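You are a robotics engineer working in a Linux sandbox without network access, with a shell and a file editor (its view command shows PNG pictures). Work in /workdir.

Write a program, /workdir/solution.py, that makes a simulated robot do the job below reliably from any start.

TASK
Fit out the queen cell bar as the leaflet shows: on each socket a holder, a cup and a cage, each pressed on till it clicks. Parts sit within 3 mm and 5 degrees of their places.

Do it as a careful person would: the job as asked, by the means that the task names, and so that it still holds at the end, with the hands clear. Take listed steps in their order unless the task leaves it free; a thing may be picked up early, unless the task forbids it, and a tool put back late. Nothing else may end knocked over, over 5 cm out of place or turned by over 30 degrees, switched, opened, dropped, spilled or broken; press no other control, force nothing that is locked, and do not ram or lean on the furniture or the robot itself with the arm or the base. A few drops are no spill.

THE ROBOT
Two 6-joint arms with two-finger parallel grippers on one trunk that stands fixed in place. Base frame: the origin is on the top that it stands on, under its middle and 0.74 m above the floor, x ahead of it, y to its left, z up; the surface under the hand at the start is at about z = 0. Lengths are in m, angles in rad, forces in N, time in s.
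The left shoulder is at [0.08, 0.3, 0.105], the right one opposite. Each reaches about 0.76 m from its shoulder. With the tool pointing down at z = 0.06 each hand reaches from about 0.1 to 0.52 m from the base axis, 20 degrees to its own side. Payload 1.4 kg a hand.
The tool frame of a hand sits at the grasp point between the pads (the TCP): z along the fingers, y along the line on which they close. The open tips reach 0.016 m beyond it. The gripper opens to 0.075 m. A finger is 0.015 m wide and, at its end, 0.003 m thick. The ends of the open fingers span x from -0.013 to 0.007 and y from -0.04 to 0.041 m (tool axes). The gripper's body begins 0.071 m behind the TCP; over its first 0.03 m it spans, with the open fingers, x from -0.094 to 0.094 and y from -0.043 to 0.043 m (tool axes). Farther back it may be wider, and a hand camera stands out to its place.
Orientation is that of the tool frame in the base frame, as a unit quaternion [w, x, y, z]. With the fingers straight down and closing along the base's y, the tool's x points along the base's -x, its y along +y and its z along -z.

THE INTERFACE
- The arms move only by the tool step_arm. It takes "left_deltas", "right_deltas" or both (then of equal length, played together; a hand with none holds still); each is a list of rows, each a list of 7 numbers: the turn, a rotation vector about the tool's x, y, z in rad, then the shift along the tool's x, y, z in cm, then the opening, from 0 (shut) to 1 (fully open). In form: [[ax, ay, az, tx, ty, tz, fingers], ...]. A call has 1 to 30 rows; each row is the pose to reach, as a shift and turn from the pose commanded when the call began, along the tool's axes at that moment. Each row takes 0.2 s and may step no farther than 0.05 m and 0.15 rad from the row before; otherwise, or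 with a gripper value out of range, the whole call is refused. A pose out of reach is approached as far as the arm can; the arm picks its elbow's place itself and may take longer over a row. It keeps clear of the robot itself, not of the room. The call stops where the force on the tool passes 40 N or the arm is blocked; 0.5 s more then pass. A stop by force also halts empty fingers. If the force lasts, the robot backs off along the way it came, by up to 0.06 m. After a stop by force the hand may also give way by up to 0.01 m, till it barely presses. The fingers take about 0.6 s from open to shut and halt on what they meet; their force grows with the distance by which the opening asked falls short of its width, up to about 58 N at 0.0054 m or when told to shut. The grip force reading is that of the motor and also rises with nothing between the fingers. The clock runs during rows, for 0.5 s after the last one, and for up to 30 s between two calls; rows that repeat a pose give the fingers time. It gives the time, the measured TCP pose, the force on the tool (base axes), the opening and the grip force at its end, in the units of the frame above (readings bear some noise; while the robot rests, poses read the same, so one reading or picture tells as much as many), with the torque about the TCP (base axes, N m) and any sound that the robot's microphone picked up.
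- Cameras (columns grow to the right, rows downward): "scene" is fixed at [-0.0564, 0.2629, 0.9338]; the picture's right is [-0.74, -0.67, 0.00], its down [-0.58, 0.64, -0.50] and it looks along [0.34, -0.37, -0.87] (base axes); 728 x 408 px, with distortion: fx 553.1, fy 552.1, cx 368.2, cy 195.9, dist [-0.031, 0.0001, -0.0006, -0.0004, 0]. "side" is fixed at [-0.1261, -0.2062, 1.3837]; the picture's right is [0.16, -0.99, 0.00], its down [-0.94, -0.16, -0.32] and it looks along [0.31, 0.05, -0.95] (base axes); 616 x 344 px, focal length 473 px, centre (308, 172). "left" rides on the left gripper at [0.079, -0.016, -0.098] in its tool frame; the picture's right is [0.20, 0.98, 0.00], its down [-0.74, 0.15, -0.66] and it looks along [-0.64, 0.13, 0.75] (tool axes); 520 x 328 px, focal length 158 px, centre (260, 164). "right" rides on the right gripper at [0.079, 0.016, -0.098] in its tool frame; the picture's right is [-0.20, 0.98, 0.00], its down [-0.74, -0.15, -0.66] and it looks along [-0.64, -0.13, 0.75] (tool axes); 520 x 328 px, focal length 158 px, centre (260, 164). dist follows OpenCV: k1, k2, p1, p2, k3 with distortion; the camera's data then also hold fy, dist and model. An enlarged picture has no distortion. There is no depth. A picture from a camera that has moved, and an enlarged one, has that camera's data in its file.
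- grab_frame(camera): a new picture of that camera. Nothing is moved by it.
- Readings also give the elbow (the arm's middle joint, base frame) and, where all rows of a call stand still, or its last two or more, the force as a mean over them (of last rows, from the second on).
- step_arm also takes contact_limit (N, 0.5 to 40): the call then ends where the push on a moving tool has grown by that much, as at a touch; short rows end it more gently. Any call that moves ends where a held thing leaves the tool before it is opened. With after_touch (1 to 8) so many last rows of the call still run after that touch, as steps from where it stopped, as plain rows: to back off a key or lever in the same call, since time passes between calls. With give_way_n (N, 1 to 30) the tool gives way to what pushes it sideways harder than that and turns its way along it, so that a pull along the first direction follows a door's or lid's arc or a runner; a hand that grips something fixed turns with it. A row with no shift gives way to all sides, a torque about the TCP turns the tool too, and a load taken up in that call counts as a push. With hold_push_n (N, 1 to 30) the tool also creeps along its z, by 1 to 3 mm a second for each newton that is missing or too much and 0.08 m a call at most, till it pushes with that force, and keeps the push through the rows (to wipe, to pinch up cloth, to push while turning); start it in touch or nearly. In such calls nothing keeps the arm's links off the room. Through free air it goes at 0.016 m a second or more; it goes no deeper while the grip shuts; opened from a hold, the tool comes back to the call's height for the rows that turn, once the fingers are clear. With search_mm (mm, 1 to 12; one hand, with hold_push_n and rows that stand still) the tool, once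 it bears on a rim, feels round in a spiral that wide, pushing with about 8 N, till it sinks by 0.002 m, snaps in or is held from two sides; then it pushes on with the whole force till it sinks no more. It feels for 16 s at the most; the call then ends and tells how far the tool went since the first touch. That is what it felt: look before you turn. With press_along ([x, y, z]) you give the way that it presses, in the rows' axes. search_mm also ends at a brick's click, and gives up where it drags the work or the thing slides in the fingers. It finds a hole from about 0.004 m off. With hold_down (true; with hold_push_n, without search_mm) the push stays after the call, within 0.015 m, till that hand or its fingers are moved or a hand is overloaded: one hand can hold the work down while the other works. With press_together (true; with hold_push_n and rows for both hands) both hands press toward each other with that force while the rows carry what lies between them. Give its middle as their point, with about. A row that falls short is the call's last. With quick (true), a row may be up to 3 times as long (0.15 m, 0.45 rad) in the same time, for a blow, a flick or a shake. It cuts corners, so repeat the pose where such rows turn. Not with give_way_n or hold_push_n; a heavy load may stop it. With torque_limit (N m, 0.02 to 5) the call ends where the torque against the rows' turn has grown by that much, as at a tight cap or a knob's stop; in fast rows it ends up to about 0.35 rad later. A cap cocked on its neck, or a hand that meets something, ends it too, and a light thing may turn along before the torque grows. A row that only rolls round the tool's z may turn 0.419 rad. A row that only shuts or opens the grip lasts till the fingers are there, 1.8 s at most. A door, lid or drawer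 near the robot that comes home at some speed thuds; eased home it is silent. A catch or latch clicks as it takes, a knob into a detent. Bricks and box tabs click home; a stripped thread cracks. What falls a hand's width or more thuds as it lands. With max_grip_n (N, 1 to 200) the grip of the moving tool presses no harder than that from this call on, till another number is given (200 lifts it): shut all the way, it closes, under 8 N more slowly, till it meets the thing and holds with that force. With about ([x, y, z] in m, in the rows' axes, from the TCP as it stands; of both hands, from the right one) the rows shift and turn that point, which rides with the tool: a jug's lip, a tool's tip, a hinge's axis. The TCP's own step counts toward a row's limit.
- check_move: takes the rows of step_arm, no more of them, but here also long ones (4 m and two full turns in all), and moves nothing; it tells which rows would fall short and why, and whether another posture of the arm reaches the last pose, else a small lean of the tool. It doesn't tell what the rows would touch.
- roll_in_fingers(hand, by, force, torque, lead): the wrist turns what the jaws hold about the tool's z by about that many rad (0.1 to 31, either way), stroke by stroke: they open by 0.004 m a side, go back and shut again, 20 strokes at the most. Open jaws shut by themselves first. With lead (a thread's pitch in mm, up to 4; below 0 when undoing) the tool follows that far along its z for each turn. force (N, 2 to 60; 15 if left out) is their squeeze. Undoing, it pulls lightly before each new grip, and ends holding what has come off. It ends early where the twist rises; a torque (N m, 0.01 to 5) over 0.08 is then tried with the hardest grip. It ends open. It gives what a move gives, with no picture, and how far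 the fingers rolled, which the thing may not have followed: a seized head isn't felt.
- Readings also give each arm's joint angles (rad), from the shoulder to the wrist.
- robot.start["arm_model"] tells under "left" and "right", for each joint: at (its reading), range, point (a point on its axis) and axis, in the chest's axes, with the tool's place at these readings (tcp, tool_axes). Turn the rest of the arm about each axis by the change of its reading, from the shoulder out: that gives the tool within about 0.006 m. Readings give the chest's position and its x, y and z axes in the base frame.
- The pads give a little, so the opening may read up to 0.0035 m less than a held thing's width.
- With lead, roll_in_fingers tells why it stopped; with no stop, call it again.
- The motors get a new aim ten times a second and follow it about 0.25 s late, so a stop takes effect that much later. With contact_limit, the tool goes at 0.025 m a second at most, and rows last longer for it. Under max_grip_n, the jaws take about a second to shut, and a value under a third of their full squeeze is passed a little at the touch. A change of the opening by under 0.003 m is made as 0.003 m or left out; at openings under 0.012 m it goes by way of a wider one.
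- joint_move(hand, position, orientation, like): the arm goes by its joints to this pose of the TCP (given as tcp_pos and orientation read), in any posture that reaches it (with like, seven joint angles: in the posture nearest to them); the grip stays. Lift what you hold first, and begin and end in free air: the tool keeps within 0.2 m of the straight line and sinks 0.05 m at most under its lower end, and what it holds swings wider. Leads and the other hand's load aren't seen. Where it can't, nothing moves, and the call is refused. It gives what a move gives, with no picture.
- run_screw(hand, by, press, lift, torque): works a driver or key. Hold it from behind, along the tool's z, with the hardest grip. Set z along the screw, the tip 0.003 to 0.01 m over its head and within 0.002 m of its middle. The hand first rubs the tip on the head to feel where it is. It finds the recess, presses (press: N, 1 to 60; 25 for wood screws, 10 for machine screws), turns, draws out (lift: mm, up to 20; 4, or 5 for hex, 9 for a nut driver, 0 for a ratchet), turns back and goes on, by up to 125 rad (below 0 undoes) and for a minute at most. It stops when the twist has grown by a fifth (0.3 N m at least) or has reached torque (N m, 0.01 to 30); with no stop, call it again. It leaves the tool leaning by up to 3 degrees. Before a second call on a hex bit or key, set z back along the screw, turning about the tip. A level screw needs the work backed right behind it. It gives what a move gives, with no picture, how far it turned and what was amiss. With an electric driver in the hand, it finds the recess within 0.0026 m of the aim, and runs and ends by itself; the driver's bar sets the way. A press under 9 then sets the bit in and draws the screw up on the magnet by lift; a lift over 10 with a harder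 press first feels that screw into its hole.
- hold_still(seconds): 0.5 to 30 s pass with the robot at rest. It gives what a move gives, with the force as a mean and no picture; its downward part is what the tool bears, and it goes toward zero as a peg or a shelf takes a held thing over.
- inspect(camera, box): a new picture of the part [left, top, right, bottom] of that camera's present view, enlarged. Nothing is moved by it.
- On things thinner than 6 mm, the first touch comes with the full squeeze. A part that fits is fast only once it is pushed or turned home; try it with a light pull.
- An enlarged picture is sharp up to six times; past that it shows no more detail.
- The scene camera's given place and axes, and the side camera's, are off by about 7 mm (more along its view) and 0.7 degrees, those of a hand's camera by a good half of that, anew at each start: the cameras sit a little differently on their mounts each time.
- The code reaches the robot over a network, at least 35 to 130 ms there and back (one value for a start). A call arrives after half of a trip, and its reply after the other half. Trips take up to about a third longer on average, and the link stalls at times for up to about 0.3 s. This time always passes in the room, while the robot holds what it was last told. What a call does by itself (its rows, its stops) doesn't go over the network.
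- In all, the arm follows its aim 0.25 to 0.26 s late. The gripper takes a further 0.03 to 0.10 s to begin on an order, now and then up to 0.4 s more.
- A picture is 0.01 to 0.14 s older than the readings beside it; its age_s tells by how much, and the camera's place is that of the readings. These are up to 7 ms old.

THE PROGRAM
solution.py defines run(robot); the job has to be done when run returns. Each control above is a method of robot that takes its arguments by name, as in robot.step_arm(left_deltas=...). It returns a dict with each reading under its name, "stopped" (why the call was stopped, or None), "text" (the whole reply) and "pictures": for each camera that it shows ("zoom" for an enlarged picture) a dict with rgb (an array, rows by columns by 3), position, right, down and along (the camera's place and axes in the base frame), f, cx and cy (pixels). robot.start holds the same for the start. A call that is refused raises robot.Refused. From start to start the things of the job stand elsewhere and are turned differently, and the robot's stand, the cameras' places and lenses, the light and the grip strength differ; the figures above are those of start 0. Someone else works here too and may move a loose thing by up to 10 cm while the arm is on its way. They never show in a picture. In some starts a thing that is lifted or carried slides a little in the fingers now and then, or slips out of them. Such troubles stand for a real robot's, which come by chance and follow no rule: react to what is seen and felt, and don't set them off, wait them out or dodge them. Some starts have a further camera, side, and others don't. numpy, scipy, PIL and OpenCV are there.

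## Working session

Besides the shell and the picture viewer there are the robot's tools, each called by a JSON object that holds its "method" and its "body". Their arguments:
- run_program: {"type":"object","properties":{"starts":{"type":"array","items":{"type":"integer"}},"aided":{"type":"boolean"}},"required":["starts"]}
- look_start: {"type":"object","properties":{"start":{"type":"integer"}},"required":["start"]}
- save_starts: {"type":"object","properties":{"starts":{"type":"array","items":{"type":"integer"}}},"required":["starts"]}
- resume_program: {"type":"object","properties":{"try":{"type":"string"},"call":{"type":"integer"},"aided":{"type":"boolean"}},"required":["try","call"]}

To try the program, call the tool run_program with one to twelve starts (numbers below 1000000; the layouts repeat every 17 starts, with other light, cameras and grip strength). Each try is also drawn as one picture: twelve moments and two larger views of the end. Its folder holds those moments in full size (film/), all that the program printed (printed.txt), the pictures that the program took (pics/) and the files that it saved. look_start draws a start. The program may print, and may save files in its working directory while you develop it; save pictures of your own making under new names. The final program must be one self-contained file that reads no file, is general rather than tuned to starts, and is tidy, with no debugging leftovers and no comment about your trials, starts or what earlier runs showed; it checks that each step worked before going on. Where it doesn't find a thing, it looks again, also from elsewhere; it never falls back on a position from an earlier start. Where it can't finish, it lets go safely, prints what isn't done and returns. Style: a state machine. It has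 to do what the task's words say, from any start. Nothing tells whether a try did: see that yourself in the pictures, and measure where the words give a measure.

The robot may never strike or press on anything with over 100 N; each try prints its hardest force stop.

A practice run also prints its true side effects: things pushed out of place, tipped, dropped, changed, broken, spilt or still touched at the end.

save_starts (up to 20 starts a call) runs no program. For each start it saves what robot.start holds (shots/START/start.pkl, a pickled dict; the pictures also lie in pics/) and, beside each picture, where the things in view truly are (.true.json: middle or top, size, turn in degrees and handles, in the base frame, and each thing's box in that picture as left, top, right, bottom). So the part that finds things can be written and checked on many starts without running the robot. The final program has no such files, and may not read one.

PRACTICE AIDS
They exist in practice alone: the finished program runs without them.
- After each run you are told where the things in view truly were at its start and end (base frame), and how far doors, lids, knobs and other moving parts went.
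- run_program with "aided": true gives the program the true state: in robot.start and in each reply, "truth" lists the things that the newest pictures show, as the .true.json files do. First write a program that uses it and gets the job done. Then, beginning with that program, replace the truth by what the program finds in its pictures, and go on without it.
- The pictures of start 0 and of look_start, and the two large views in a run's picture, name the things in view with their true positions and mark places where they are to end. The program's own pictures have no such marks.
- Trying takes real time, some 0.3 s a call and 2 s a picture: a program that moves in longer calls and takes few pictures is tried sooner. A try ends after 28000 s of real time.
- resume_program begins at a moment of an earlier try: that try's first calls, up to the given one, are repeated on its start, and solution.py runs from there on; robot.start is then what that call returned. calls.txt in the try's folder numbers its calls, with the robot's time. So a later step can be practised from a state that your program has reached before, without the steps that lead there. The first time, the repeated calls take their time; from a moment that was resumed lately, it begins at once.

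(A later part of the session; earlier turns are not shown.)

```bash
cd /workdir; cat src/h_job.py
```

```text
# ---------------------------------------------------------------- the job

# Where a hand looks from: degrees inward, radius, height, tilt, lean and roll.
LOOKOUTS = np.array([(0, 0.22, 0.16, 0, 0, 0), (0, 0.31, 0.13, -0.05, -0.3, 0.4), (30, 0.32, 0.13, 0, 0.25, -0.5),
                     (55, 0.33, 0.14, 0, -0.2, 0.3), (65, 0.19, 0.13, -0.15, 0, -0.4), (30, 0.2, 0.12, 0.35, 0, 0.6),
                     (30, 0.22, 0.1, -0.1, 0.35, 0), (-35, 0.3, 0.15, 0, 0, -0.3), (-60, 0.19, 0.13, -0.2, 0, 0.3)])


class Job:
    """The state machine: each state is a method that returns the next one.

    survey -> choose -> approach -> grasp -> carry -> set_down -> choose ...
                                                   -> align -> press -> release -> choose ...
    A part that is missing leads to search, a press without a click to withdraw or regrip,
    a move that is cut short to recover.
    """

    MOST_VISITS = {"survey": 3, "search": 12, "choose": 400, "grasp": 80, "carry": 200, "press": 70, "recover": 25}

    def __init__(self, robot):
        self.arms = [Arm(robot, side) for side in ("right", "left")]
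        self.arms[0].other, self.arms[1].other = self.arms[::-1]
        self.room, self.arm = Room(self.arms), self.arms[0]
        self.bar = self.free = None
        self.part = None           # the loose part that is to be taken
        self.seen = None           # that part, as the hand's camera last saw it
        self.held = None           # the part in the fingers, in the tool's frame
        self.gripped = None        # that part and a view of it, from when the fingers shut on it
        self.retake = False        # whether it is to be set down and taken anew
        self.stance = None         # the pose that the tool is heading for
        self.site = None           # the socket's place and the bar's axes, as the hand's camera last saw them
        self.shunned = []          # postures in which something has failed
        self.searched = False      # whether the table was searched since a part last went missing
        self.surprises = 0         # how many approaches in a row found the part otherwise than expected
        self.regrips = 0           # how often the held part was gripped anew on its socket
        self.visits = Counter()

    def work(self):
        state = self.survey
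        while state:
            name = state.__name__
            self.visits[name] += 1
            if self.visits[name] > self.MOST_VISITS.get(name, np.inf):
                state = self.finish
            dev_state(self, state)  # DEV
            try:
                state = state()
            except (Interrupted, ValueError, cv2.error):      # a move was cut short, or a fit broke down
                trace("  EXC", traceback.format_exc()[-700:])  # DEV
                state = None if state == self.finish else self.recover
        for kind, needed in zip(KINDS, range(1, 4)):
            if (self.room.filled < needed).any():
                print(f"Not done: no {kind.name} on sockets {(np.flatnonzero(self.room.filled < needed) + 1).tolist()}.")

    # ------------------------------------------------------------ helpers

    def planner(self, part):
        return Planner(self.room, part.kind, self.shunned, part.tries)

    def shun(self, barred=False):
        self.shunned.append((self.stance.arm, self.stance.hover(), barred))

    def stance_is_clear(self):
        """Ask the robot whether the stance keeps off its body; one that doesn't is barred."""
        clear = self.stance.is_clear(0.001)
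        if not clear:
            trace("  barred")  # DEV
            self.shun(barred=True)
        return clear

    def travel(self, goal):
        """Take the arm that is out to a posture; False if there is no clear way."""
        route = self.room.route(self.arm, goal, hand_spheres(self.arm.chain, self.arm.gap, self.held))
        if route:
            self.arm.go(*route)
        return bool(route)

    def park(self):
        if not self.travel(self.arm.home):
            self.arm.rise(0.06)
            return self.travel(self.arm.home)
        return True

    def bring_out(self, arm):
        """Make this the arm that is out; the other one waits at home."""
        if arm is not self.arm and self.park():
            self.arm = arm
        return arm is self.arm

    def follow(self, reach, ground=None):
        """Measure the part that is to be taken anew; the table's height is known if it was touched."""
        seen, kind = self.seen, self.seen.kind
        view = self.arm.close_view(seen.ends, kind.radius + reach + 0.002)
        _, centre, axes = best_match(view, kind, [(seen.centre, frame_of(seen.axis))], [reach, reach, 0.002])
        slope = 0.004 if is_standing(seen.axis) or kind is CUP else 0.03
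        expected = seen.centre if ground is None else np.r_[seen.centre[:2], ground + kind.lowest(seen.axis)]
        fit = Fit([view], kind, centre, axes, belief([0.01, 0.01, 0.002 if ground is None else 0.0003],
                                                     [slope, slope, 0.1]), expected=expected)
        dev_fit(self, "follow", view, fit)  # DEV
        self.seen = seen.at(fit.centre, fit.axis)
        return fit.support > 0.45

    def shut_on(self, part):
        """Shut the fingers, gently at first, on a part that is between them; False if they don't meet it."""
        held = part.in_tool(*self.arm.pose()).between_pads()
        for squeeze in (6, part.kind.squeeze):
            self.arm.fingers(0.0, squeeze)
            if abs(self.arm.gap + 0.0008 - held.width) > 0.002:
                return False
        self.held = held
        self.gripped, self.retake = (self.view_held(), self.held), False
        dev_pic(self, "gripped", self.gripped[0], part.kind, *dev_pose(self))  # DEV
        return True

    def still_held(self):
        """Whether the fingers are on the part; one that they have lost is looked for."""
        if self.held and self.arm.gap < 0.7 * self.held.width:
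            trace("  LOST", self.arm.gap)  # DEV
            self.held, self.searched = None, False
        return bool(self.held)

    def view_held(self):
        return self.arm.close_view(self.held.in_room(*self.arm.pose()).ends, self.held.kind.radius + 0.008)

    def watch_held(self):
        """See how the held part has shifted in the fingers; one that has shifted much is to be taken anew."""
        (before, first), view = self.gripped, self.view_held()
        held = slid_part(before, view, first)
        held = swung_cage(view, held) if held and held.kind is CAGE else held
        if held is None or np.linalg.norm(held.centre - first.centre) > (0.008 if first.kind is CAGE else 0.002):
            self.retake = True
        self.held = held or self.held
        dev_held(self, view)  # DEV
        return view

    def measure_site(self, reach, views=()):
        """See where the socket is; False if the bar doesn't show there."""
        (place, axes), shape = self.site, Bar(self.stance.socket)
        view = self.arm.close_view(place + np.outer([-0.075, 0.075], axes[:, 0]), 0.02)
        shift = place - self.room.sockets[self.stance.socket]
        blockers = [part.at(part.centre + shift, UP) for part in self.room.fitted()]
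        blockers += [self.held.in_room(view.tcp, view.tool)] if self.held else []
        _, centre, _ = best_match(view, shape, [(place, axes)], reach, blockers)
        fit = Fit([view, *views], shape, centre, axes, belief(0.006, 0.015), blockers)
        dev_fit(self, "site", view, fit, blockers)  # DEV
        if fit.support > 0.6:
            self.site = (fit.centre, fit.axes)
        return fit.support > 0.6

    def seat(self, kind):
        """Where the foot of a part is when it is home on the socket."""
        return self.site[0] + UP * (kind.seat - kind.length / 2 - Bar.TOP)

    def off_seat(self):
        """From the seat to the held part's foot."""
        return self.arm.locate(self.held.ends[0]) - self.seat(self.held.kind)

    def let_go(self, gap, rise):
        self.held = None
        self.arm.relax()
        self.arm.fingers(gap)
        self.arm.rise(rise)

    # ------------------------------------------------------------ states

    def survey(self):
        """Look the table over with both hands, calibrate them on what they see, and chart the room."""
        views, chains = [], [arm.chain for arm in self.arms]
        for arm in self.arms:
            arm.go(arm.home)
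            fingers = []
            for gap in (Arm.FULL_GAP, 0.025):
                arm.fingers(gap)
                fingers.append(arm.view_of(arm.picture(190, 110, 140)))
            arm.fingers(0.0)
            wide = []
            for lookout in LOOKOUTS[:None if arm.side == "right" else -2]:
                arm.go(arm.posture(*lookout + (self.visits["survey"] > 1) * RANDOM.normal(0, [5, 0, 0, 0.1, 0.1, 0.2])))
                wide.append(arm.wide_view())
            arm.go(arm.home)
            arm.white[:] = white_of([view.pixels for view in wide])
            support = find_mount(arm.chain, fingers)
            trace("mount", arm.side, support, arm.chain.mount_shift * 1e3)  # DEV
            views += wide
        dev_save("survey", self, views)  # DEV
        rough_calibration(chains, views)
        mosaic = Mosaic(views)
        bar = mosaic.bar()
        if bar is None:
            return self.survey
        self.room.loose = mosaic.parts(KINDS, bar)
        fine_calibration(chains, mosaic, bar, self.room.loose)
        mosaic = Mosaic(views)
        self.bar, self.free = mosaic.bar() or bar, mosaic.free
        self.room.chart(self.free, self.bar)
        dev_survey(self)  # DEV
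        return self.choose

    def search(self):
        """Look the table over again, from new places that are clear."""
        views = []
        for arm in sorted(self.arms, key=lambda arm: arm is not self.arm):
            if not self.bring_out(arm):
                continue
            arm.fingers(0.0)
            for lookout in LOOKOUTS:
                varied = lookout + RANDOM.normal(0, [9, 0.025, 0.015, 0.12, 0.12, 0.35], (30, 6))
                goals = np.array([arm.posture(*row) for row in varied])
                goals = goals[arm.chain.slack(goals) > 0.05]
                goals = goals[self.room.clearances(arm, goals, hand_spheres(arm.chain, 0.0)).min(0) > 0.03]
                if len(goals) and self.travel(goals[0]):
                    views.append(arm.wide_view())
        dev_save("search", self, views)  # DEV
        if views:
            mosaic = Mosaic(views)
            found = mosaic.parts(KINDS[self.room.filled.min():], self.bar, self.room.fitted())
            for part in self.room.loose:
                same = [new for new in found if new.kind is part.kind and np.linalg.norm(new.centre - part.centre) < 0.015]
                if same:
                    same[0].tries = part.tries
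                elif mosaic.free[Plan.cell(part.centre)] < 0.5:
                    found.append(part)
            self.room.loose, self.free = found, np.maximum(self.free, mosaic.free)
            self.room.chart(self.free, self.bar)
        self.searched = True
        dev_survey(self)  # DEV
        return self.choose

    def choose(self):
        """Pick the next part: first all holders, then all cups, then all cages."""
        stage, self.site = self.room.filled.min(), None
        if stage == len(KINDS):
            return self.finish
        known = Counter(part.kind for part in self.room.loose)
        if not self.searched and any(known[kind] < (self.room.filled <= k).sum() for k, kind in enumerate(KINDS)):
            return self.search
        parts = [part for part in self.room.loose if part.kind is KINDS[stage]]
        begun = [[part] for part in parts if part.tries.any()]
        for group in begun + [[part for part in parts if not part.tries.any()]]:
            choice = group and self.planner(group[0]).pick(group, self.arm)
            if choice:
                break
        else:
            return self.search
        self.part, self.stance = choice
        dev_plan(self, self.part)  # DEV
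        if self.stance.arm is self.arm:
            return self.approach if self.stance_is_clear() else self.choose
        if not self.bring_out(self.stance.arm):
            trace("  no route")  # DEV
            self.shun()
        return self.choose

    def approach(self):
        """Go over the part, and see that it lies as it did."""
        part, kind = self.part, self.part.kind
        self.arm.fingers(self.stance.gap)
        if not self.travel(self.stance.hover()):
            trace("  no route")  # DEV
            self.shun()
            return self.choose
        view = self.arm.close_view(part.ends, kind.radius + 0.02)
        seen = recognise([view], kind, part.centre, 0.016)
        dev_seen(self, view, part, seen)  # DEV
        if seen is None:
            self.room.loose.remove(part)
            self.searched = False
            self.shun()
            return self.choose
        evidence = seen.evidence + min(part.evidence, 0.5) * seen.axis @ part.axis
        part.evidence, axis = abs(evidence), seen.axis * (1 if evidence >= 0 else -1)
        if np.hypot(*(seen.centre - part.centre)[:2]) > 0.009 or angle_between(axis, part.axis) > 0.25:
            part.centre, part.axis = np.r_[seen.centre[:2], kind.lowest(axis)], axis
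            self.surprises += 1
            if self.surprises > 1:
                self.shun()
            return self.choose
        self.surprises = 0
        self.seen = part.at(seen.centre, UP * np.sign(axis[2]) if is_standing(axis) else axis)
        return self.grasp

    def grasp(self):
        """Go down on the part by sight, shut the fingers on it and lift it."""
        arm, part, kind, stance = self.arm, self.part, self.part.kind, self.stance
        grip = part.in_tool(stance.p, stance.R).centre
        standing = is_standing(part.axis)

        def over_part(height):
            R = stance.R if standing else turn_onto(part.axis, self.seen.axis) @ stance.R
            return grip, self.seen.centre + UP * height, R

        arm.place(*over_part(stance.rise - 0.023), 0.0015, 0.002, rounds=4)
        found, ground = self.follow(0.004), None
        if found and kind is CUP and not standing:
            spheres = hand_spheres(arm.chain, arm.gap)
            lowest = spheres[np.argmin(spheres[:, :3] @ stance.R[2] - spheres[:, 3])]
            arm.sink(*over_part(0.005), 0.0015, 0.0015)
            if arm.touch(lowest[:3], 0.01):
                ground = arm.locate(lowest[:3])[2] - lowest[3]
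                found = ground < self.seen.centre[2] - kind.radius + 0.003 and self.follow(0.003, ground)
        elif found:
            arm.sink(*over_part(0.0), 0.001, 0.001)
            found = self.follow(0.003)
        if found:
            arm.sink(*over_part(0.0), 0.001, 0.001)
            arm.relax()
            found = self.follow(0.002, ground)
        tips = min(arm.locate(np.array([x, 0.0, 0.0165]))[2] for x in (0.007, -0.005))
        found = found and (standing or tips < self.seen.centre[2] - 0.0025) and self.shut_on(self.seen)
        trace("  grip", found, arm.gap, "want", grip * 1e3, "seen", self.seen.in_tool(*arm.pose()).centre * 1e3)  # DEV
        if not found:
            self.let_go(stance.gap, stance.rise)
            self.shun()
            return self.choose
        self.regrips = 0
        self.room.loose.remove(part)
        arm.rise(stance.rise)
        return self.carry if self.still_held() else self.choose

    def carry(self):
        """Take the held part over a socket, or over the spot where it is to be set down."""
        self.site = None
        stance = self.planner(self.held).put(self.arm, self.held, may_insert=not self.retake)
        if stance.cost == np.inf:
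            return self.finish
        self.stance = stance
        dev_plan(self, self.held)  # DEV
        if not self.stance_is_clear():
            return self.carry
        if not self.travel(stance.hover()):
            trace("  no route")  # DEV
            self.shun()
            return self.carry
        if not self.still_held():
            return self.choose
        return self.set_down if stance.socket is None else self.align

    def set_down(self):
        """Put the held part on the table, to take it anew."""
        arm, stance, kind = self.arm, self.stance, self.held.kind
        part = self.held.in_room(stance.p, stance.R)
        low = self.held.centre - stance.R[2] * kind.lowest(part.axis)
        spot = stance.p + stance.R @ low
        arm.place(low, spot + UP * 0.024, stance.R, 0.003, 0.003)
        arm.place(low, spot + UP * 0.007, stance.R, 0.003, 0.0015)
        arm.touch(low, 0.016)
        part = self.held.in_room(*arm.pose())
        part.axis = UP * np.sign(part.axis[2]) if is_standing(part.axis) else unit(part.axis * [1, 1, 0])
        part.centre[2] = kind.lowest(part.axis)
        part.moves += 1
        if part.moves > 3:
            self.shun()
        self.room.loose.append(part)
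        self.let_go(stance.gap, stance.rise)
        return self.choose

    def align(self):
        """Bring the held part's foot just over its seat, by sight of both."""
        arm, kind = self.arm, self.held.kind
        self.site, arm.clicks = (self.room.sockets[self.stance.socket], self.room.bar_axes), 0
        self.watch_held()
        if self.retake or not self.measure_site(0.012):
            self.shun()
            return self.carry
        low = kind.entry + 0.003
        for height in (low + 0.009, low, low, low, low, low):
            R = turn_onto(self.stance.R @ self.held.axis, UP) @ self.stance.R
            arm.place(self.held.ends[0], self.seat(kind) + UP * height, R, 0.0005 if height == low else 0.001,
                      0.0012, 0.015, rounds=5)
            if not self.still_held():
                return self.choose
            self.measure_site(0.003, [self.watch_held()])
            dev_miss(self, "align", self.off_seat())  # DEV
            if self.retake or height == low and np.hypot(*self.off_seat()[:2]) < 0.0006:
                break
        if self.retake or np.hypot(*self.off_seat()[:2]) > 0.0015:
            self.shun()
            return self.withdraw
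        return self.press

    def press(self):
        """Press the held part down, harder and harder, till it clicks."""
        arm, held, kind, socket = self.arm, self.held, self.held.kind, self.stance.socket
        foot, line, R = held.ends[0], self.seat(kind), arm.pose()[1]
        arm.touch(foot, self.off_seat()[2] + 0.001)
        dev_look(self, "touched")  # DEV
        for force in range(10, 26 if kind is CAGE and not held.tries[socket] else 31, 5):
            arm.push(foot, line, R, force)
            trace("  push", force, self.off_seat() * 1e3, arm.force, arm.clicks)  # DEV
            if force == 15 and not arm.clicks and self.off_seat()[2] > kind.entry - 0.002:
                dev_look(self, "on rim")  # DEV
                arm.feel_for_hole(12)
                line = arm.locate(foot)
                trace("  felt", self.off_seat() * 1e3, arm.force, arm.clicks)  # DEV
                if not arm.clicks and self.off_seat()[2] > kind.entry - 0.002:
                    break
            if arm.clicks:
                dev_look(self, "clicked")  # DEV
                return self.release
        dev_look(self, "no click")  # DEV
        if kind is CAGE and self.off_seat()[2] < 0.001:
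            held.tries[socket] += 1       # it went all the way down, and this socket doesn't catch it
        else:
            self.retake = True
            self.shun()
        return self.withdraw

    def withdraw(self):
        """Lift the held part off the socket that didn't take it, watching that the bar stays down."""
        arm, site, foot = self.arm, self.site, self.held.ends[0]
        arm.relax()
        here, R = arm.locate(foot), arm.pose()[1]
        for height in self.seat(self.held.kind)[2] + np.array([0.005, 0.009, 0.018]):
            if height > here[2]:
                arm.place(foot, np.r_[here[:2], height], R, 0.002, 0.001, 0.04, rounds=2)
                self.measure_site(0.006)
                lifted, self.site = self.site[0][2] - site[0][2], site
                trace("  lifted", lifted * 1e3, self.off_seat() * 1e3)  # DEV
                if lifted > 0.003:
                    arm.place(foot, here, R, 0.002, 0.001, 0.04)
                    return self.regrip
        arm.go(self.stance.hover())
        if not self.still_held():
            return self.choose
        self.watch_held()
        return self.carry

    def regrip(self):
        """Leave a part that is stuck half on where it is, and grip it anew, straight."""
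        arm, kind, gap = self.arm, self.held.kind, self.stance.gap
        self.regrips += 1
        if self.regrips > 2:
            print(f"Not done: the {kind.name} on socket {self.stance.socket + 1} didn't click.")
            return self.release
        part = self.held.at(self.seat(kind) + UP * (kind.length / 2 + 0.0015), UP)
        grip = self.room.part_on(self.stance.socket, kind).in_tool(self.stance.p, self.stance.R)
        arm.relax()
        arm.fingers(gap)
        arm.place(grip.centre, part.centre, self.stance.R, 0.0007, 0.001, 0.015, rounds=5)
        arm.relax()
        if self.shut_on(part):
            return self.press
        self.searched = False
        self.let_go(gap, headroom(self.held, self.stance.R))
        return self.choose

    def release(self):
        """Let go of the part that has clicked, and see that it sits on its socket."""
        kind, socket = self.held.kind, self.stance.socket
        self.room.filled[socket] += 1
        self.let_go(self.stance.gap, headroom(self.held, self.stance.R) - 0.007)
        self.measure_site(0.003)
        part = Part(kind, self.seat(kind) + UP * kind.length / 2, UP)
        view = self.arm.close_view(part.ends, kind.radius + 0.006)
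        fit = Fit([view], kind, part.centre, frame_of(UP), belief(0.002, 0.03))
        dev_fit(self, "seated", view, fit)  # DEV
        dev_miss(self, "seated share %.2f" % colour_share(view, kind, part.centre, UP), fit.centre - part.centre, kind)  # DEV
        if fit.support < 0.5 and colour_share(view, kind, part.centre, UP) < 0.2:
            trace("  NOT SEATED")  # DEV
            self.room.filled[socket] -= 1
            self.searched = False
        return self.choose

    def recover(self):
        """Take the push off after a move that was cut short, and get clear."""
        if self.bar is None:
            return self.survey
        self.arm.relax()
        was_held = self.held
        if self.stance and bool(was_held) == self.still_held():
            self.shun()
        if self.held and self.site:
            return self.release if self.arm.clicks else self.withdraw
        if not self.held and self.stance:
            self.arm.fingers(max(self.stance.gap, self.arm.gap))
        self.arm.rise(0.025)
        return self.carry if self.held else self.choose

    def finish(self):
        """Put down what is still held, and take the hands clear."""
        if self.still_held():
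            self.stance = self.planner(self.held).put(self.arm, self.held, may_insert=False)
            if self.stance.cost < np.inf and self.travel(self.stance.hover()):
                self.set_down()
            else:
                self.arm.touch(self.held.centre, 0.15)
                self.let_go(self.held.opening, headroom(self.held, self.arm.pose()[1]))
        if self.bar is not None:
            self.park()
        return None


def run(robot):
    Job(robot).work()
```

```bash
cd /workdir; cat src/d_arm.py src/f_room.py
```

```text
# ---------------------------------------------------------------- one arm

class Interrupted(Exception):
    """A move that didn't get to its end."""


class Refusal(Interrupted):
    """A move that the robot didn't begin."""


class Arm:
    """Moves one arm in closed loop on its joint readings, and takes its camera's pictures."""

    FRICTION = np.array([0.008, 0.003, 0.003, 0.012, 0.014, 0.012])   # rad that a moving joint trails
    DRAG = np.array([0.0, 0.0021, 0.0026, 0.005, 0.005, 0.0])         # and more for each N m that it bears
    STIFFNESS = np.array([80.0, 80.0, 80.0, 10.0, 10.0, 10.0])        # N m per rad
    FULL_GAP = 0.075

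    def __init__(self, robot, side):
        start = robot.start
        self.robot, self.side = robot, side
        self.lens = start["pictures"][side]
        self.chain = Chain(start["arm_model"][side], np.array(start["chest position"]), self.lens)
        self.white = white_of([self.lens["rgb"]])
        self.trail = {1: np.ones(6), -1: np.ones(6)}      # learnt factors on the friction, for each way
        self.lag, self.clicks, self.gap = np.zeros(6), 0, start[side + "_finger_gap"]
        self.q = np.array(start[side + "_joint angles"])[Chain.JOINTS]
        self.aim, self.opening = self.q.copy(), 1.0
        self.home, self.other, self.verdicts = self.posture(0, 0.22, 0.16), None, {}

    def posture(self, inward, radius, height, tilt=0.0, lean=0.0, roll=0.0):
        """Joint angles with the tool over the table, inward degrees from straight ahead."""
        sign = self.chain.sign
        turn = spun(sign * np.radians(inward), 2)
        R = turn @ spun(-tilt, 1) @ spun(sign * lean, 0) @ spun(sign * roll, 2) @ TOOL_DOWN
        return self.chain.solve(self.chain.base + turn @ [radius, 0, height], R)

    def call(self, control, **arguments):
        try:
            reply = getattr(self.robot, control)(**arguments)
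        except self.robot.Refused as refusal:
            trace("REFUSED", control, refusal)  # DEV
            raise Refusal(str(refusal)) from None
        heard = "".join(line for line in reply["text"].splitlines() if line.startswith("heard"))
        self.clicks += "snap" in heard or "click" in heard
        dev_call(self, control, reply, heard)  # DEV
        if self.side + "_joint angles" in reply:
            q = np.array(reply[self.side + "_joint angles"])[Chain.JOINTS]
            self.lag = np.where(np.abs(q - self.q) > 0.003, np.sign(q - self.q), self.lag)
            self.q, self.gap = q, reply[self.side + "_finger_gap"]
            self.force = reply[self.side + "_force"]  # DEV
        if reply.get("stopped"):
            self.aim = self.q
            raise Interrupted(reply["stopped"])
        return reply

    def pose(self):
        return self.chain.pose(self.q, self.lag)

    def locate(self, point):
        """Where a point of the tool frame is in the room."""
        p, R = self.pose()
        return p + R @ point

    def row(self, posture):
        """The row of step_arm that leads from the present aim to a posture."""
        (p, goal), (R, axes), _, _ = self.chain.frames(np.array([self.aim, posture]))
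        return [*rotvec(R.T @ axes).tolist(), *(100 * R.T @ (goal - p)).tolist(), self.opening]

    def above(self, p, R, height):
        """The place at a height over p. Near the arm's base, the way up bends back, away from the camera."""
        outward, back = (p - self.chain.base) * [1, 1, 0], -unit(R[..., 0] * [1, 1, 0])
        bend = ramp(np.linalg.norm(outward, axis=-1), 0.13, 0.1) * ((outward * back).sum(-1) > 0)
        return p + UP * height + back * (bend * np.clip(1.5 * (height - 0.018), 0, 0.04))[..., None]

    def clear_of_body(self, p, R, rise, leeway=0.0):
        """Whether the robot finds that the tool can come down to a pose, even if that is leeway nearer to it.

        It isn't asked while the other arm is out, as that arm will have made way by then.
        """
        outward = (p - self.chain.base) * [1, 1, 0]
        if np.linalg.norm(outward) > 0.25:
            return True
        key = (*np.rint(np.r_[p, leeway] * 1000), *np.rint(R.ravel() * 50))
        if key not in self.verdicts and np.abs(self.other.q - self.other.home).max() < 0.1:
            places = np.array([self.above(p, R, height) for height in (rise, 0.018, -0.002)])
            down = self.chain.readings_for(places - unit(outward) * leeway, R)
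            way = np.linspace(self.aim, np.r_[down[0, 0], self.home[1:4], down[0, 4:]], 4)[1:]
            self.verdicts[key] = self.chain.slack(down).min() > 0 and "short" not in self.call(
                "check_move", **{self.side + "_deltas": [self.row(q) for q in (*way, (way[-1] + down[0]) / 2, *down)]})["text"]
        return self.verdicts.get(key, True)

    def command(self, aim, rest=True):
        aim = np.clip(aim, self.chain.low, self.chain.high)
        p, R, _, _ = self.chain.frames(aim)
        row, before, self.aim = self.row(aim), self.aim, aim
        try:
            self.call("joint_move", hand=self.side, position=p.tolist(), like=np.insert(aim, 2, 0).tolist(),
                      orientation=np.roll(Rotation.from_matrix(R).as_quat(), 1).tolist())
        except Refusal:
            # Close to the robot's body, a short step goes as far as it can.
            if np.linalg.norm(row[:3]) > 0.14 or np.linalg.norm(row[3:6]) > 4.5:
                self.aim = before
                raise
            self.call("step_arm", **{self.side + "_deltas": [row]})
        if rest:
            self.call("hold_still", seconds=0.5)

    def relax(self):
        """Aim where the arm is, so that it neither pushes nor creeps."""
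        self.command(self.q)

    def friction(self, q):
        return self.FRICTION + self.DRAG * np.abs(self.chain.gravity_load(q))

    def lead(self, q, way):
        """How far each aim must be ahead of a joint that is to move this way at a posture."""
        return ((way > 0) * self.trail[1] - (way < 0) * self.trail[-1]) * self.friction(q)

    def shift(self, change):
        """Turn the joints by this much, and learn from how far they stay behind their aims."""
        way, goal = np.sign(change), self.q + change
        start = self.q, self.aim  # DEV
        self.command(np.where(way != 0, goal + self.lead(goal, way), self.q + 0.6 * (self.aim - self.q)))
        for sign in (1, -1):
            behind = sign * (self.aim - self.q) / self.friction(goal)
            learn = (way == sign) & (behind > -0.3) & (behind < 2.0)
            self.trail[sign] += 0.4 * learn * (behind - self.trail[sign])
        dev_shift(self, start, change)  # DEV

    def go(self, *postures):
        """Go through these postures, straight by the joints from each to the next."""
        stops = [self.q]
        for posture in postures:
            span = np.abs(posture - stops[-1]).max()
            if span > 0.003:
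                stops += list(np.linspace(stops[-1], posture, int(span / 0.7) + 2)[1:])
        for stop in stops[1:-1]:
            self.command(stop, rest=False)
        if len(stops) > 1:
            self.shift(np.where(np.abs(stops[-1] - self.q) > 0.003, stops[-1] - self.q, 0.0))

    def place(self, point, target, R, sideways=0.002, upward=0.002, turn=0.025, rounds=3):
        """Bring a point of the tool frame to target, within these tolerances.

        A joint that moves ends a little off, so only those move that are worth it.
        """
        weight = 1 / np.array([sideways, sideways, upward, turn, turn, turn])
        for _ in range(rounds):
            p, now = self.pose()
            miss = weight * np.r_[target - p - now @ point, rotvec(R @ now.T)]
            if max(np.hypot(*miss[:2]), np.abs(miss[2:]).max()) < 1:
                return
            goal = self.chain.readings_for(target - R @ point, R)
            if np.abs(goal - self.q).max() > 0.06 and self.chain.slack(goal) > 0:
                self.go(goal)
                continue
            J = weight[:, None] * self.chain.jacobian(self.q, p + now @ point)
            options = []
            for moving in np.ndindex((2,) * 6):
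                A = J * moving
                change = np.linalg.solve(A.T @ A + 20 * np.eye(6), A.T @ miss) * moving
                change = np.clip(self.q + np.clip(change, -0.1, 0.1), self.chain.low, self.chain.high) - self.q
                options.append((((J @ change - miss) ** 2).sum() + ((0.002 * A) ** 2).sum(), change * moving))
            change = min(options, key=lambda option: option[0])[1]
            if not change.any():
                return
            self.shift(change)

    def sink(self, point, target, R, sideways, upward):
        """Like place, but down in short steps, as the tool swings out in the course of a long one."""
        for height in np.arange(0.008, self.locate(point)[2] - target[2] - 0.003, 0.008)[::-1]:
            self.place(point, target + UP * height, R, 0.002, 0.002, rounds=1)
        self.place(point, target, R, sideways, upward, rounds=4)

    def rise(self, height):
        """Go up, the first part of the way more exactly."""
        p, R = self.pose()
        for lift in np.arange(height, 0, -0.018)[::-1]:
            self.place(np.zeros(3), self.above(p, R, lift), R, 0.003, 0.003, 0.05, rounds=1)

    def downward(self, point):
        """The change of the joints that lowers a point by a metre, and the lead that it needs."""
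        change = np.linalg.solve(self.chain.jacobian(self.q, self.locate(point)), np.r_[-UP, 0, 0, 0])
        return change, self.lead(self.q, np.sign(change) * (np.abs(change) > 0.3))

    def touch(self, point, most):
        """Lower a point of the tool till it is held up; False if it gets farther than most."""
        start, (change, lead) = self.q, self.downward(point)
        heights = [self.locate(point)[2]]
        for depth in np.arange(0.003, most + 0.009, 0.003):
            self.command(start + lead + change * depth)
            heights.append(self.locate(point)[2])
            if len(heights) > 3 and heights[-3] - heights[-1] < 0.002:
                trace("  touch", (np.array(heights) - heights[0]) * 1e3, self.force)  # DEV
                self.command(self.q + lead)
                return True
            if heights[0] - heights[-1] > most:
                break
        trace("  NO touch", (np.array(heights) - heights[0]) * 1e3)  # DEV
        return False

    def push(self, point, line, R, force):
        """Press down on the vertical through line with a point of the tool, the tool's axes kept at R."""
        here = self.locate(point)
        goal = self.chain.readings_for(np.r_[line[:2], here[2]] - R @ point, R)
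        goal = goal if np.abs(goal - self.q).max() < 0.2 else self.q
        torque = self.chain.jacobian(self.q, here)[:3].T @ (-UP * force)
        self.command(goal + self.downward(point)[1] * [0, 1, 1, 0, 0, 0] + torque / self.STIFFNESS)

    def feel_for_hole(self, force):
        """Press straight down, and let the robot feel round till what it holds sinks in."""
        self.relax()
        with suppress(Interrupted):
            self.call("step_arm", **{self.side + "_deltas": [self.row(self.aim)] * 2}, hold_push_n=force,
                      search_mm=3, press_along=(-self.pose()[1][2]).tolist())
        self.aim = self.q

    def fingers(self, gap, squeeze=None):
        options = {"max_grip_n": squeeze} if squeeze else {}
        self.opening = min(gap / self.FULL_GAP, 1.0)
        self.call("step_arm", **{self.side + "_deltas": [self.row(self.aim)] * 3}, **options)

    def picture(self, left, top, width):
        box = [left, top, left + width, top + int(width * 164 / 260 + 0.5)]
        return self.call("inspect", camera=self.side, box=box)["pictures"]["zoom"]

    def view_of(self, picture):
        self.q = self.chain.readings_of(picture, self.q)
        return View(picture, self.white, self.chain, self.q, self.lag, self.gap)

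    def wide_view(self):
        """The whole field of view at twice the resolution."""
        tiles = [[self.picture(x, y, 260) for x in (0, 260)] for y in (0, 164)]
        rgb = np.vstack([np.hstack([tile["rgb"] for tile in row]) for row in tiles])
        return self.view_of({**tiles[0][0], "rgb": rgb})

    def close_view(self, points, margin):
        """An enlarged view of these points with margin (m) around them."""
        p, R = self.pose()
        place, axes = self.chain.mount()
        local = (np.atleast_2d(points) - p - R @ place) @ R @ axes
        depth = np.maximum(local[:, 2:], 0.03)
        uv = local[:, :2] / depth * self.lens["f"] + [self.lens["cx"], self.lens["cy"]]
        pad = margin * self.lens["f"] / depth
        low, high = (uv - pad).min(0), (uv + pad).max(0)
        width = int(np.clip(max((high - low) * [1, 260 / 164]), 87, 520))
        size = np.array([width, int(width * 164 / 260 + 0.5)])
        corner = np.clip(np.rint((low + high - size) / 2), 0, [520, 328] - size).astype(int)
        return self.view_of(self.picture(int(corner[0]), int(corner[1]), width))


# ---------------------------------------------------------------- the room

def hand_spheres(chain, gap, held=None):
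    """The gripper, and the part that it holds, as rows of (x, y, z, radius) in the tool frame."""
    rows = []
    for z in (0.0145, 0.006, -0.004, -0.015, -0.028, -0.045):
        r = finger_thickness(z) / 2
        rows += [(x, side * (gap / 2 + r), z, r)
                 for x in np.linspace(0.007 - r, finger_back(z) + 1.4 * r, 3) for side in (-1, 1)]
    rows += [(x, y, -0.071, 0.010) for x in (0.0, -0.03, -0.06, -0.09) for y in (-0.036, 0.0, 0.036)]
    rows += [(x, y, -0.092, 0.018) for x in (-0.008, -0.08) for y in (-0.026, 0.026)]
    rows += [(-0.044, 0.0, z, 0.036) for z in (-0.105, -0.135, -0.165)]
    camera = np.array([0.087, np.sign(chain.given_mount[0][1]) * 0.017, -0.107])
    rows += [(*camera, 0.025), (0.05, camera[1] / 2, -0.115, 0.022), (0.015, 0.0, -0.115, 0.022)]
    if held:
        ends = np.linspace(-1, 1, 4) * (held.kind.length / 2 - 0.7 * held.kind.radius)
        rows += [(*(held.centre + held.axis * end), held.kind.radius) for end in ends]
    return np.array(rows)


def cylinder(start, end, radius, overhang=0.0):
    return np.r_[(start + end) / 2, unit(end - start), np.linalg.norm(end - start) / 2 + overhang, radius]


def cylinder_distance(points, cylinders):
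    """Signed distance from each point to the nearest of these cylinders."""
    if not len(cylinders):
        return np.ones(points.shape[:-1])
    cylinders, flat = np.array(cylinders, np.float32), points.reshape(-1, 3).astype(np.float32)
    centres, axes = cylinders[:, :3], cylinders[:, 3:6]
    along = axes @ flat.T - (centres * axes).sum(1)[:, None]
    square = (flat ** 2).sum(1) - 2 * centres @ flat.T + (centres ** 2).sum(1)[:, None]
    radial = np.sqrt(np.maximum(square - along ** 2, 0)) - cylinders[:, 7:]
    return corner_distance(radial, np.abs(along) - cylinders[:, 6:7]).min(0).reshape(points.shape[:-1])


def upper_arm_distance(points, joints):
    """From points to the middle line of the upper arm, for each of a stack of postures."""
    upper, offsets = (joints[:, 2] - joints[:, 1])[:, None], points - joints[:, 1:2]
    share = np.clip((offsets * upper).sum(-1, keepdims=True) / (upper ** 2).sum(-1, keepdims=True), 0, 1)
    return np.linalg.norm(offsets - share * upper, axis=-1)


def corner_distance(a, b):
    """Signed distance to a body from the distances to two of its faces that meet at right angles."""
    return np.sqrt(np.maximum(a, 0) ** 2 + np.maximum(b, 0) ** 2) + np.minimum(np.maximum(a, b), 0)


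class Room:
    """The bar with what is on it, the loose parts, and all else that the arms keep clear of."""

    LOW = 0.022        # height of the cradle and of other flat things
    LEAN = 1.9         # how steeply the leaflet rises behind its foot
    VOXEL = 0.01

    def __init__(self, arms):
        self.arms, self.loose = arms, []
        self.filled = np.zeros(len(Bar.SOCKETS), int)     # how many parts each socket bears

    def chart(self, free, bar):
        """Take the bar's place, and the obstacles from the cells that were seen to be table."""
        self.bar_axes = spun(np.arctan2(bar.axes[1, 0], bar.axes[0, 0]), 2)
        self.sockets = np.r_[bar.centre[:2], Bar.TOP] + np.outer(Bar.SOCKETS, self.bar_axes[:, 0])
        cells = Plan.points(0.0)
        off_bar = np.abs((cells - bar.centre) @ self.bar_axes)[..., :2] - Bar.CRADLE
        blocked = ((free < 0.5) & (off_bar.max(-1) > 0.006)).astype(np.uint8)
        for part in self.loose:
            Plan.draw(blocked, part.centre, part.axis * part.kind.length / 2, part.kind.radius + 0.008, 0)
        blocked = cv2.morphologyEx(blocked, cv2.MORPH_OPEN, Plan.disc(0.007))
        low = (blocked > 0) | (off_bar.max(-1) < 0.004)
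        self.low = (ndimage.distance_transform_edt(~low) - ndimage.distance_transform_edt(low)) * Plan.CELL

        # What is bulky is tall. Walls go on beside the robot; all else rises from its near edge.
        tall = cv2.morphologyEx(blocked, cv2.MORPH_OPEN, np.ones((33, 33))) > 0
        near = Plan.cell(np.array([0.26, 0.0]))[0]
        tall[:near] = tall[near]
        heights, height = np.zeros(Plan.SHAPE), tall[0] * 1.0
        for row in range(Plan.SHAPE[0]):
            heights[row] = height = (height + self.LEAN * Plan.CELL) * tall[row]
        stride = int(self.VOXEL / Plan.CELL + 0.5)
        heights = ndimage.maximum_filter(heights, (1, 21))[::stride, ::stride]
        self.tall = ndimage.distance_transform_edt(heights[..., None] <= np.arange(55) * self.VOXEL) * self.VOXEL

    def part_on(self, socket, kind):
        return Part(kind, self.sockets[socket] + UP * (kind.seat - Bar.TOP), UP)

    def fitted(self):
        """All that stands on the bar."""
        return [self.part_on(k, kind) for k, count in enumerate(self.filled) for kind in KINDS[:count] or (STUD,)]

    def fixtures(self, arm, socket):
        """The robot's own body, and the stacks on all sockets but the given one."""
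        cylinders = [cylinder(np.array([-0.012, 0.0, 0.0]), np.array([-0.012, 0.0, 0.8]), 0.04),
                     cylinder(np.array([0.005, -0.3, 0.035]), np.array([0.005, 0.3, 0.035]), 0.025)]
        for other in self.arms:
            cylinders.append(cylinder(other.chain.base, other.chain.base + UP * 0.15, 0.043))
            if other is not arm:
                tcp, _, joints, _ = other.chain.true_frames(other.home)
                cylinders += [cylinder(joints[1], joints[2], 0.04, 0.03), cylinder(joints[2], joints[3], 0.045, 0.03),
                              cylinder(joints[3], tcp, 0.1, 0.02)]
        for k, count in enumerate(self.filled):
            top = ((STUD,) + KINDS)[count]
            if k != socket:
                cylinders.append(cylinder(self.sockets[k], self.part_on(k, top).centre + UP * top.length / 2, 0.0115))
        return cylinders

    def distances(self, points, fixtures, ignore=None):
        """From points to the firm things, and to the loose and the low ones."""
        voxels = np.moveaxis(points - np.r_[Plan.CORNER, 0], -1, 0) / self.VOXEL
        firm = ndimage.map_coordinates(self.tall, voxels, order=1, mode="nearest") - 0.008
        parts = [part.cylinder for part in self.loose if part is not ignore]
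        low = corner_distance(self.low[Plan.cell(points)], points[..., 2] - self.LOW)
        return np.minimum(firm, cylinder_distance(points, fixtures)), np.minimum(low, cylinder_distance(points, parts))

    def hiddenness(self, arm, postures, targets, ignore, socket):
        """From 0 to 1, how much of a part at each target is hidden from the camera in each posture."""
        p, R, joints, _ = arm.chain.true_frames(postures)
        sight = unit(p + R @ arm.chain.mount()[0] - targets)
        points = targets[:, None] + sight[:, None] * np.arange(0.012, 0.12, 0.007)[:, None]
        firm, loose = self.distances(points, self.fixtures(arm, socket), ignore)
        return ramp(np.min([firm, loose, upper_arm_distance(points, joints) - 0.035], (0, 2)), 0.003, -0.004)

    def clearances(self, arm, postures, spheres, ignore=None, socket=None):
        """For each posture: the arm's distance to the table, to firm things and to loose ones."""
        fixtures, results = self.fixtures(arm, socket), [np.zeros((3, 0))]
        radii = np.r_[spheres[:, 3], 0.04, 0.04, 0.035, 0.035, 0.04]
        for first in range(0, len(postures), 100):
            p, R, joints, _ = arm.chain.true_frames(postures[first:first + 100])
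            hand = p[:, None] + spheres[:, :3] @ R.swapaxes(1, 2)
            links = np.array([[0, 0, 1], [0, 1, 0], [1 / 3, 2 / 3, 0], [2 / 3, 1 / 3, 0], [1, 0, 0]]) @ joints[:, 2:5]
            points = np.concatenate([hand, links], 1)
            firm, loose = self.distances(points, fixtures, ignore)
            own = upper_arm_distance(hand, joints) - np.where(spheres[:, 0] > 0.04, 0.02, 0.035)
            firm[:, :len(spheres)] = np.minimum(firm[:, :len(spheres)], own)
            results.append((np.array([points[..., 2], firm, loose]) - radii).min(-1))
        return np.hstack(results)

    def route(self, arm, goal, spheres):
        """Postures between which the arm goes straight by its joints to goal; None if there is no way."""
        ends = np.array([arm.q, goal])
        at_ends = self.clearances(arm, ends, spheres).min(0)
        weights = np.array([0.35, 0.35, 0.3, 0.2, 0.18, 0.09])     # m of travel for a rad

        def length(a, b):
            return np.linalg.norm((a - b) * weights, axis=-1)

        def safe(a, b, margin):
            steps = np.linspace(0, 1, int(length(a, b).max() / 0.015) + 3)[:, None, None]
            postures = (a + (b - a) * steps).reshape(-1, 6)
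            needed = np.minimum((at_ends[:, None] - 0.004 + 0.25 * length(postures, ends[:, None])).min(0), margin)
            return (self.clearances(arm, postures, spheres).min(0) > needed).reshape(len(steps), -1).all(0)

        if safe(ends[:1], ends[1:], 0.022)[0]:
            return [goal]
        for margin, spread in ((0.022, 0.2), (0.015, 0.35), (0.008, 0.5)):
            stops = []
            for end in ends:
                near = end + RANDOM.normal(0, spread, (250, 6)) * [0.7, 1, 1, 1, 0.7, 1] * RANDOM.uniform(0.4, 1.4, (250, 1))
                near = near[arm.chain.slack(near) > 0.03]
                room = self.clearances(arm, near, spheres).min(0)
                near = near[np.argsort(length(near, end) - 2.5 * np.minimum(room, 0.06))[:30]]
                stops.append(np.vstack([end, near[safe(end[None], near, margin)]]))
            a, b = np.repeat(stops[0], len(stops[1]), 0), np.tile(stops[1], (len(stops[0]), 1))
            order = np.argsort(length(ends[0], a) + length(a, b) + length(b, goal))
            for batch in (order[:10], order[10:40], RANDOM.permutation(order[40:])[:80]):
                good = batch[safe(a[batch], b[batch], margin)] if len(batch) else []
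                if len(good):
                    return [a[good[0]], b[good[0]], goal]
        return None
```

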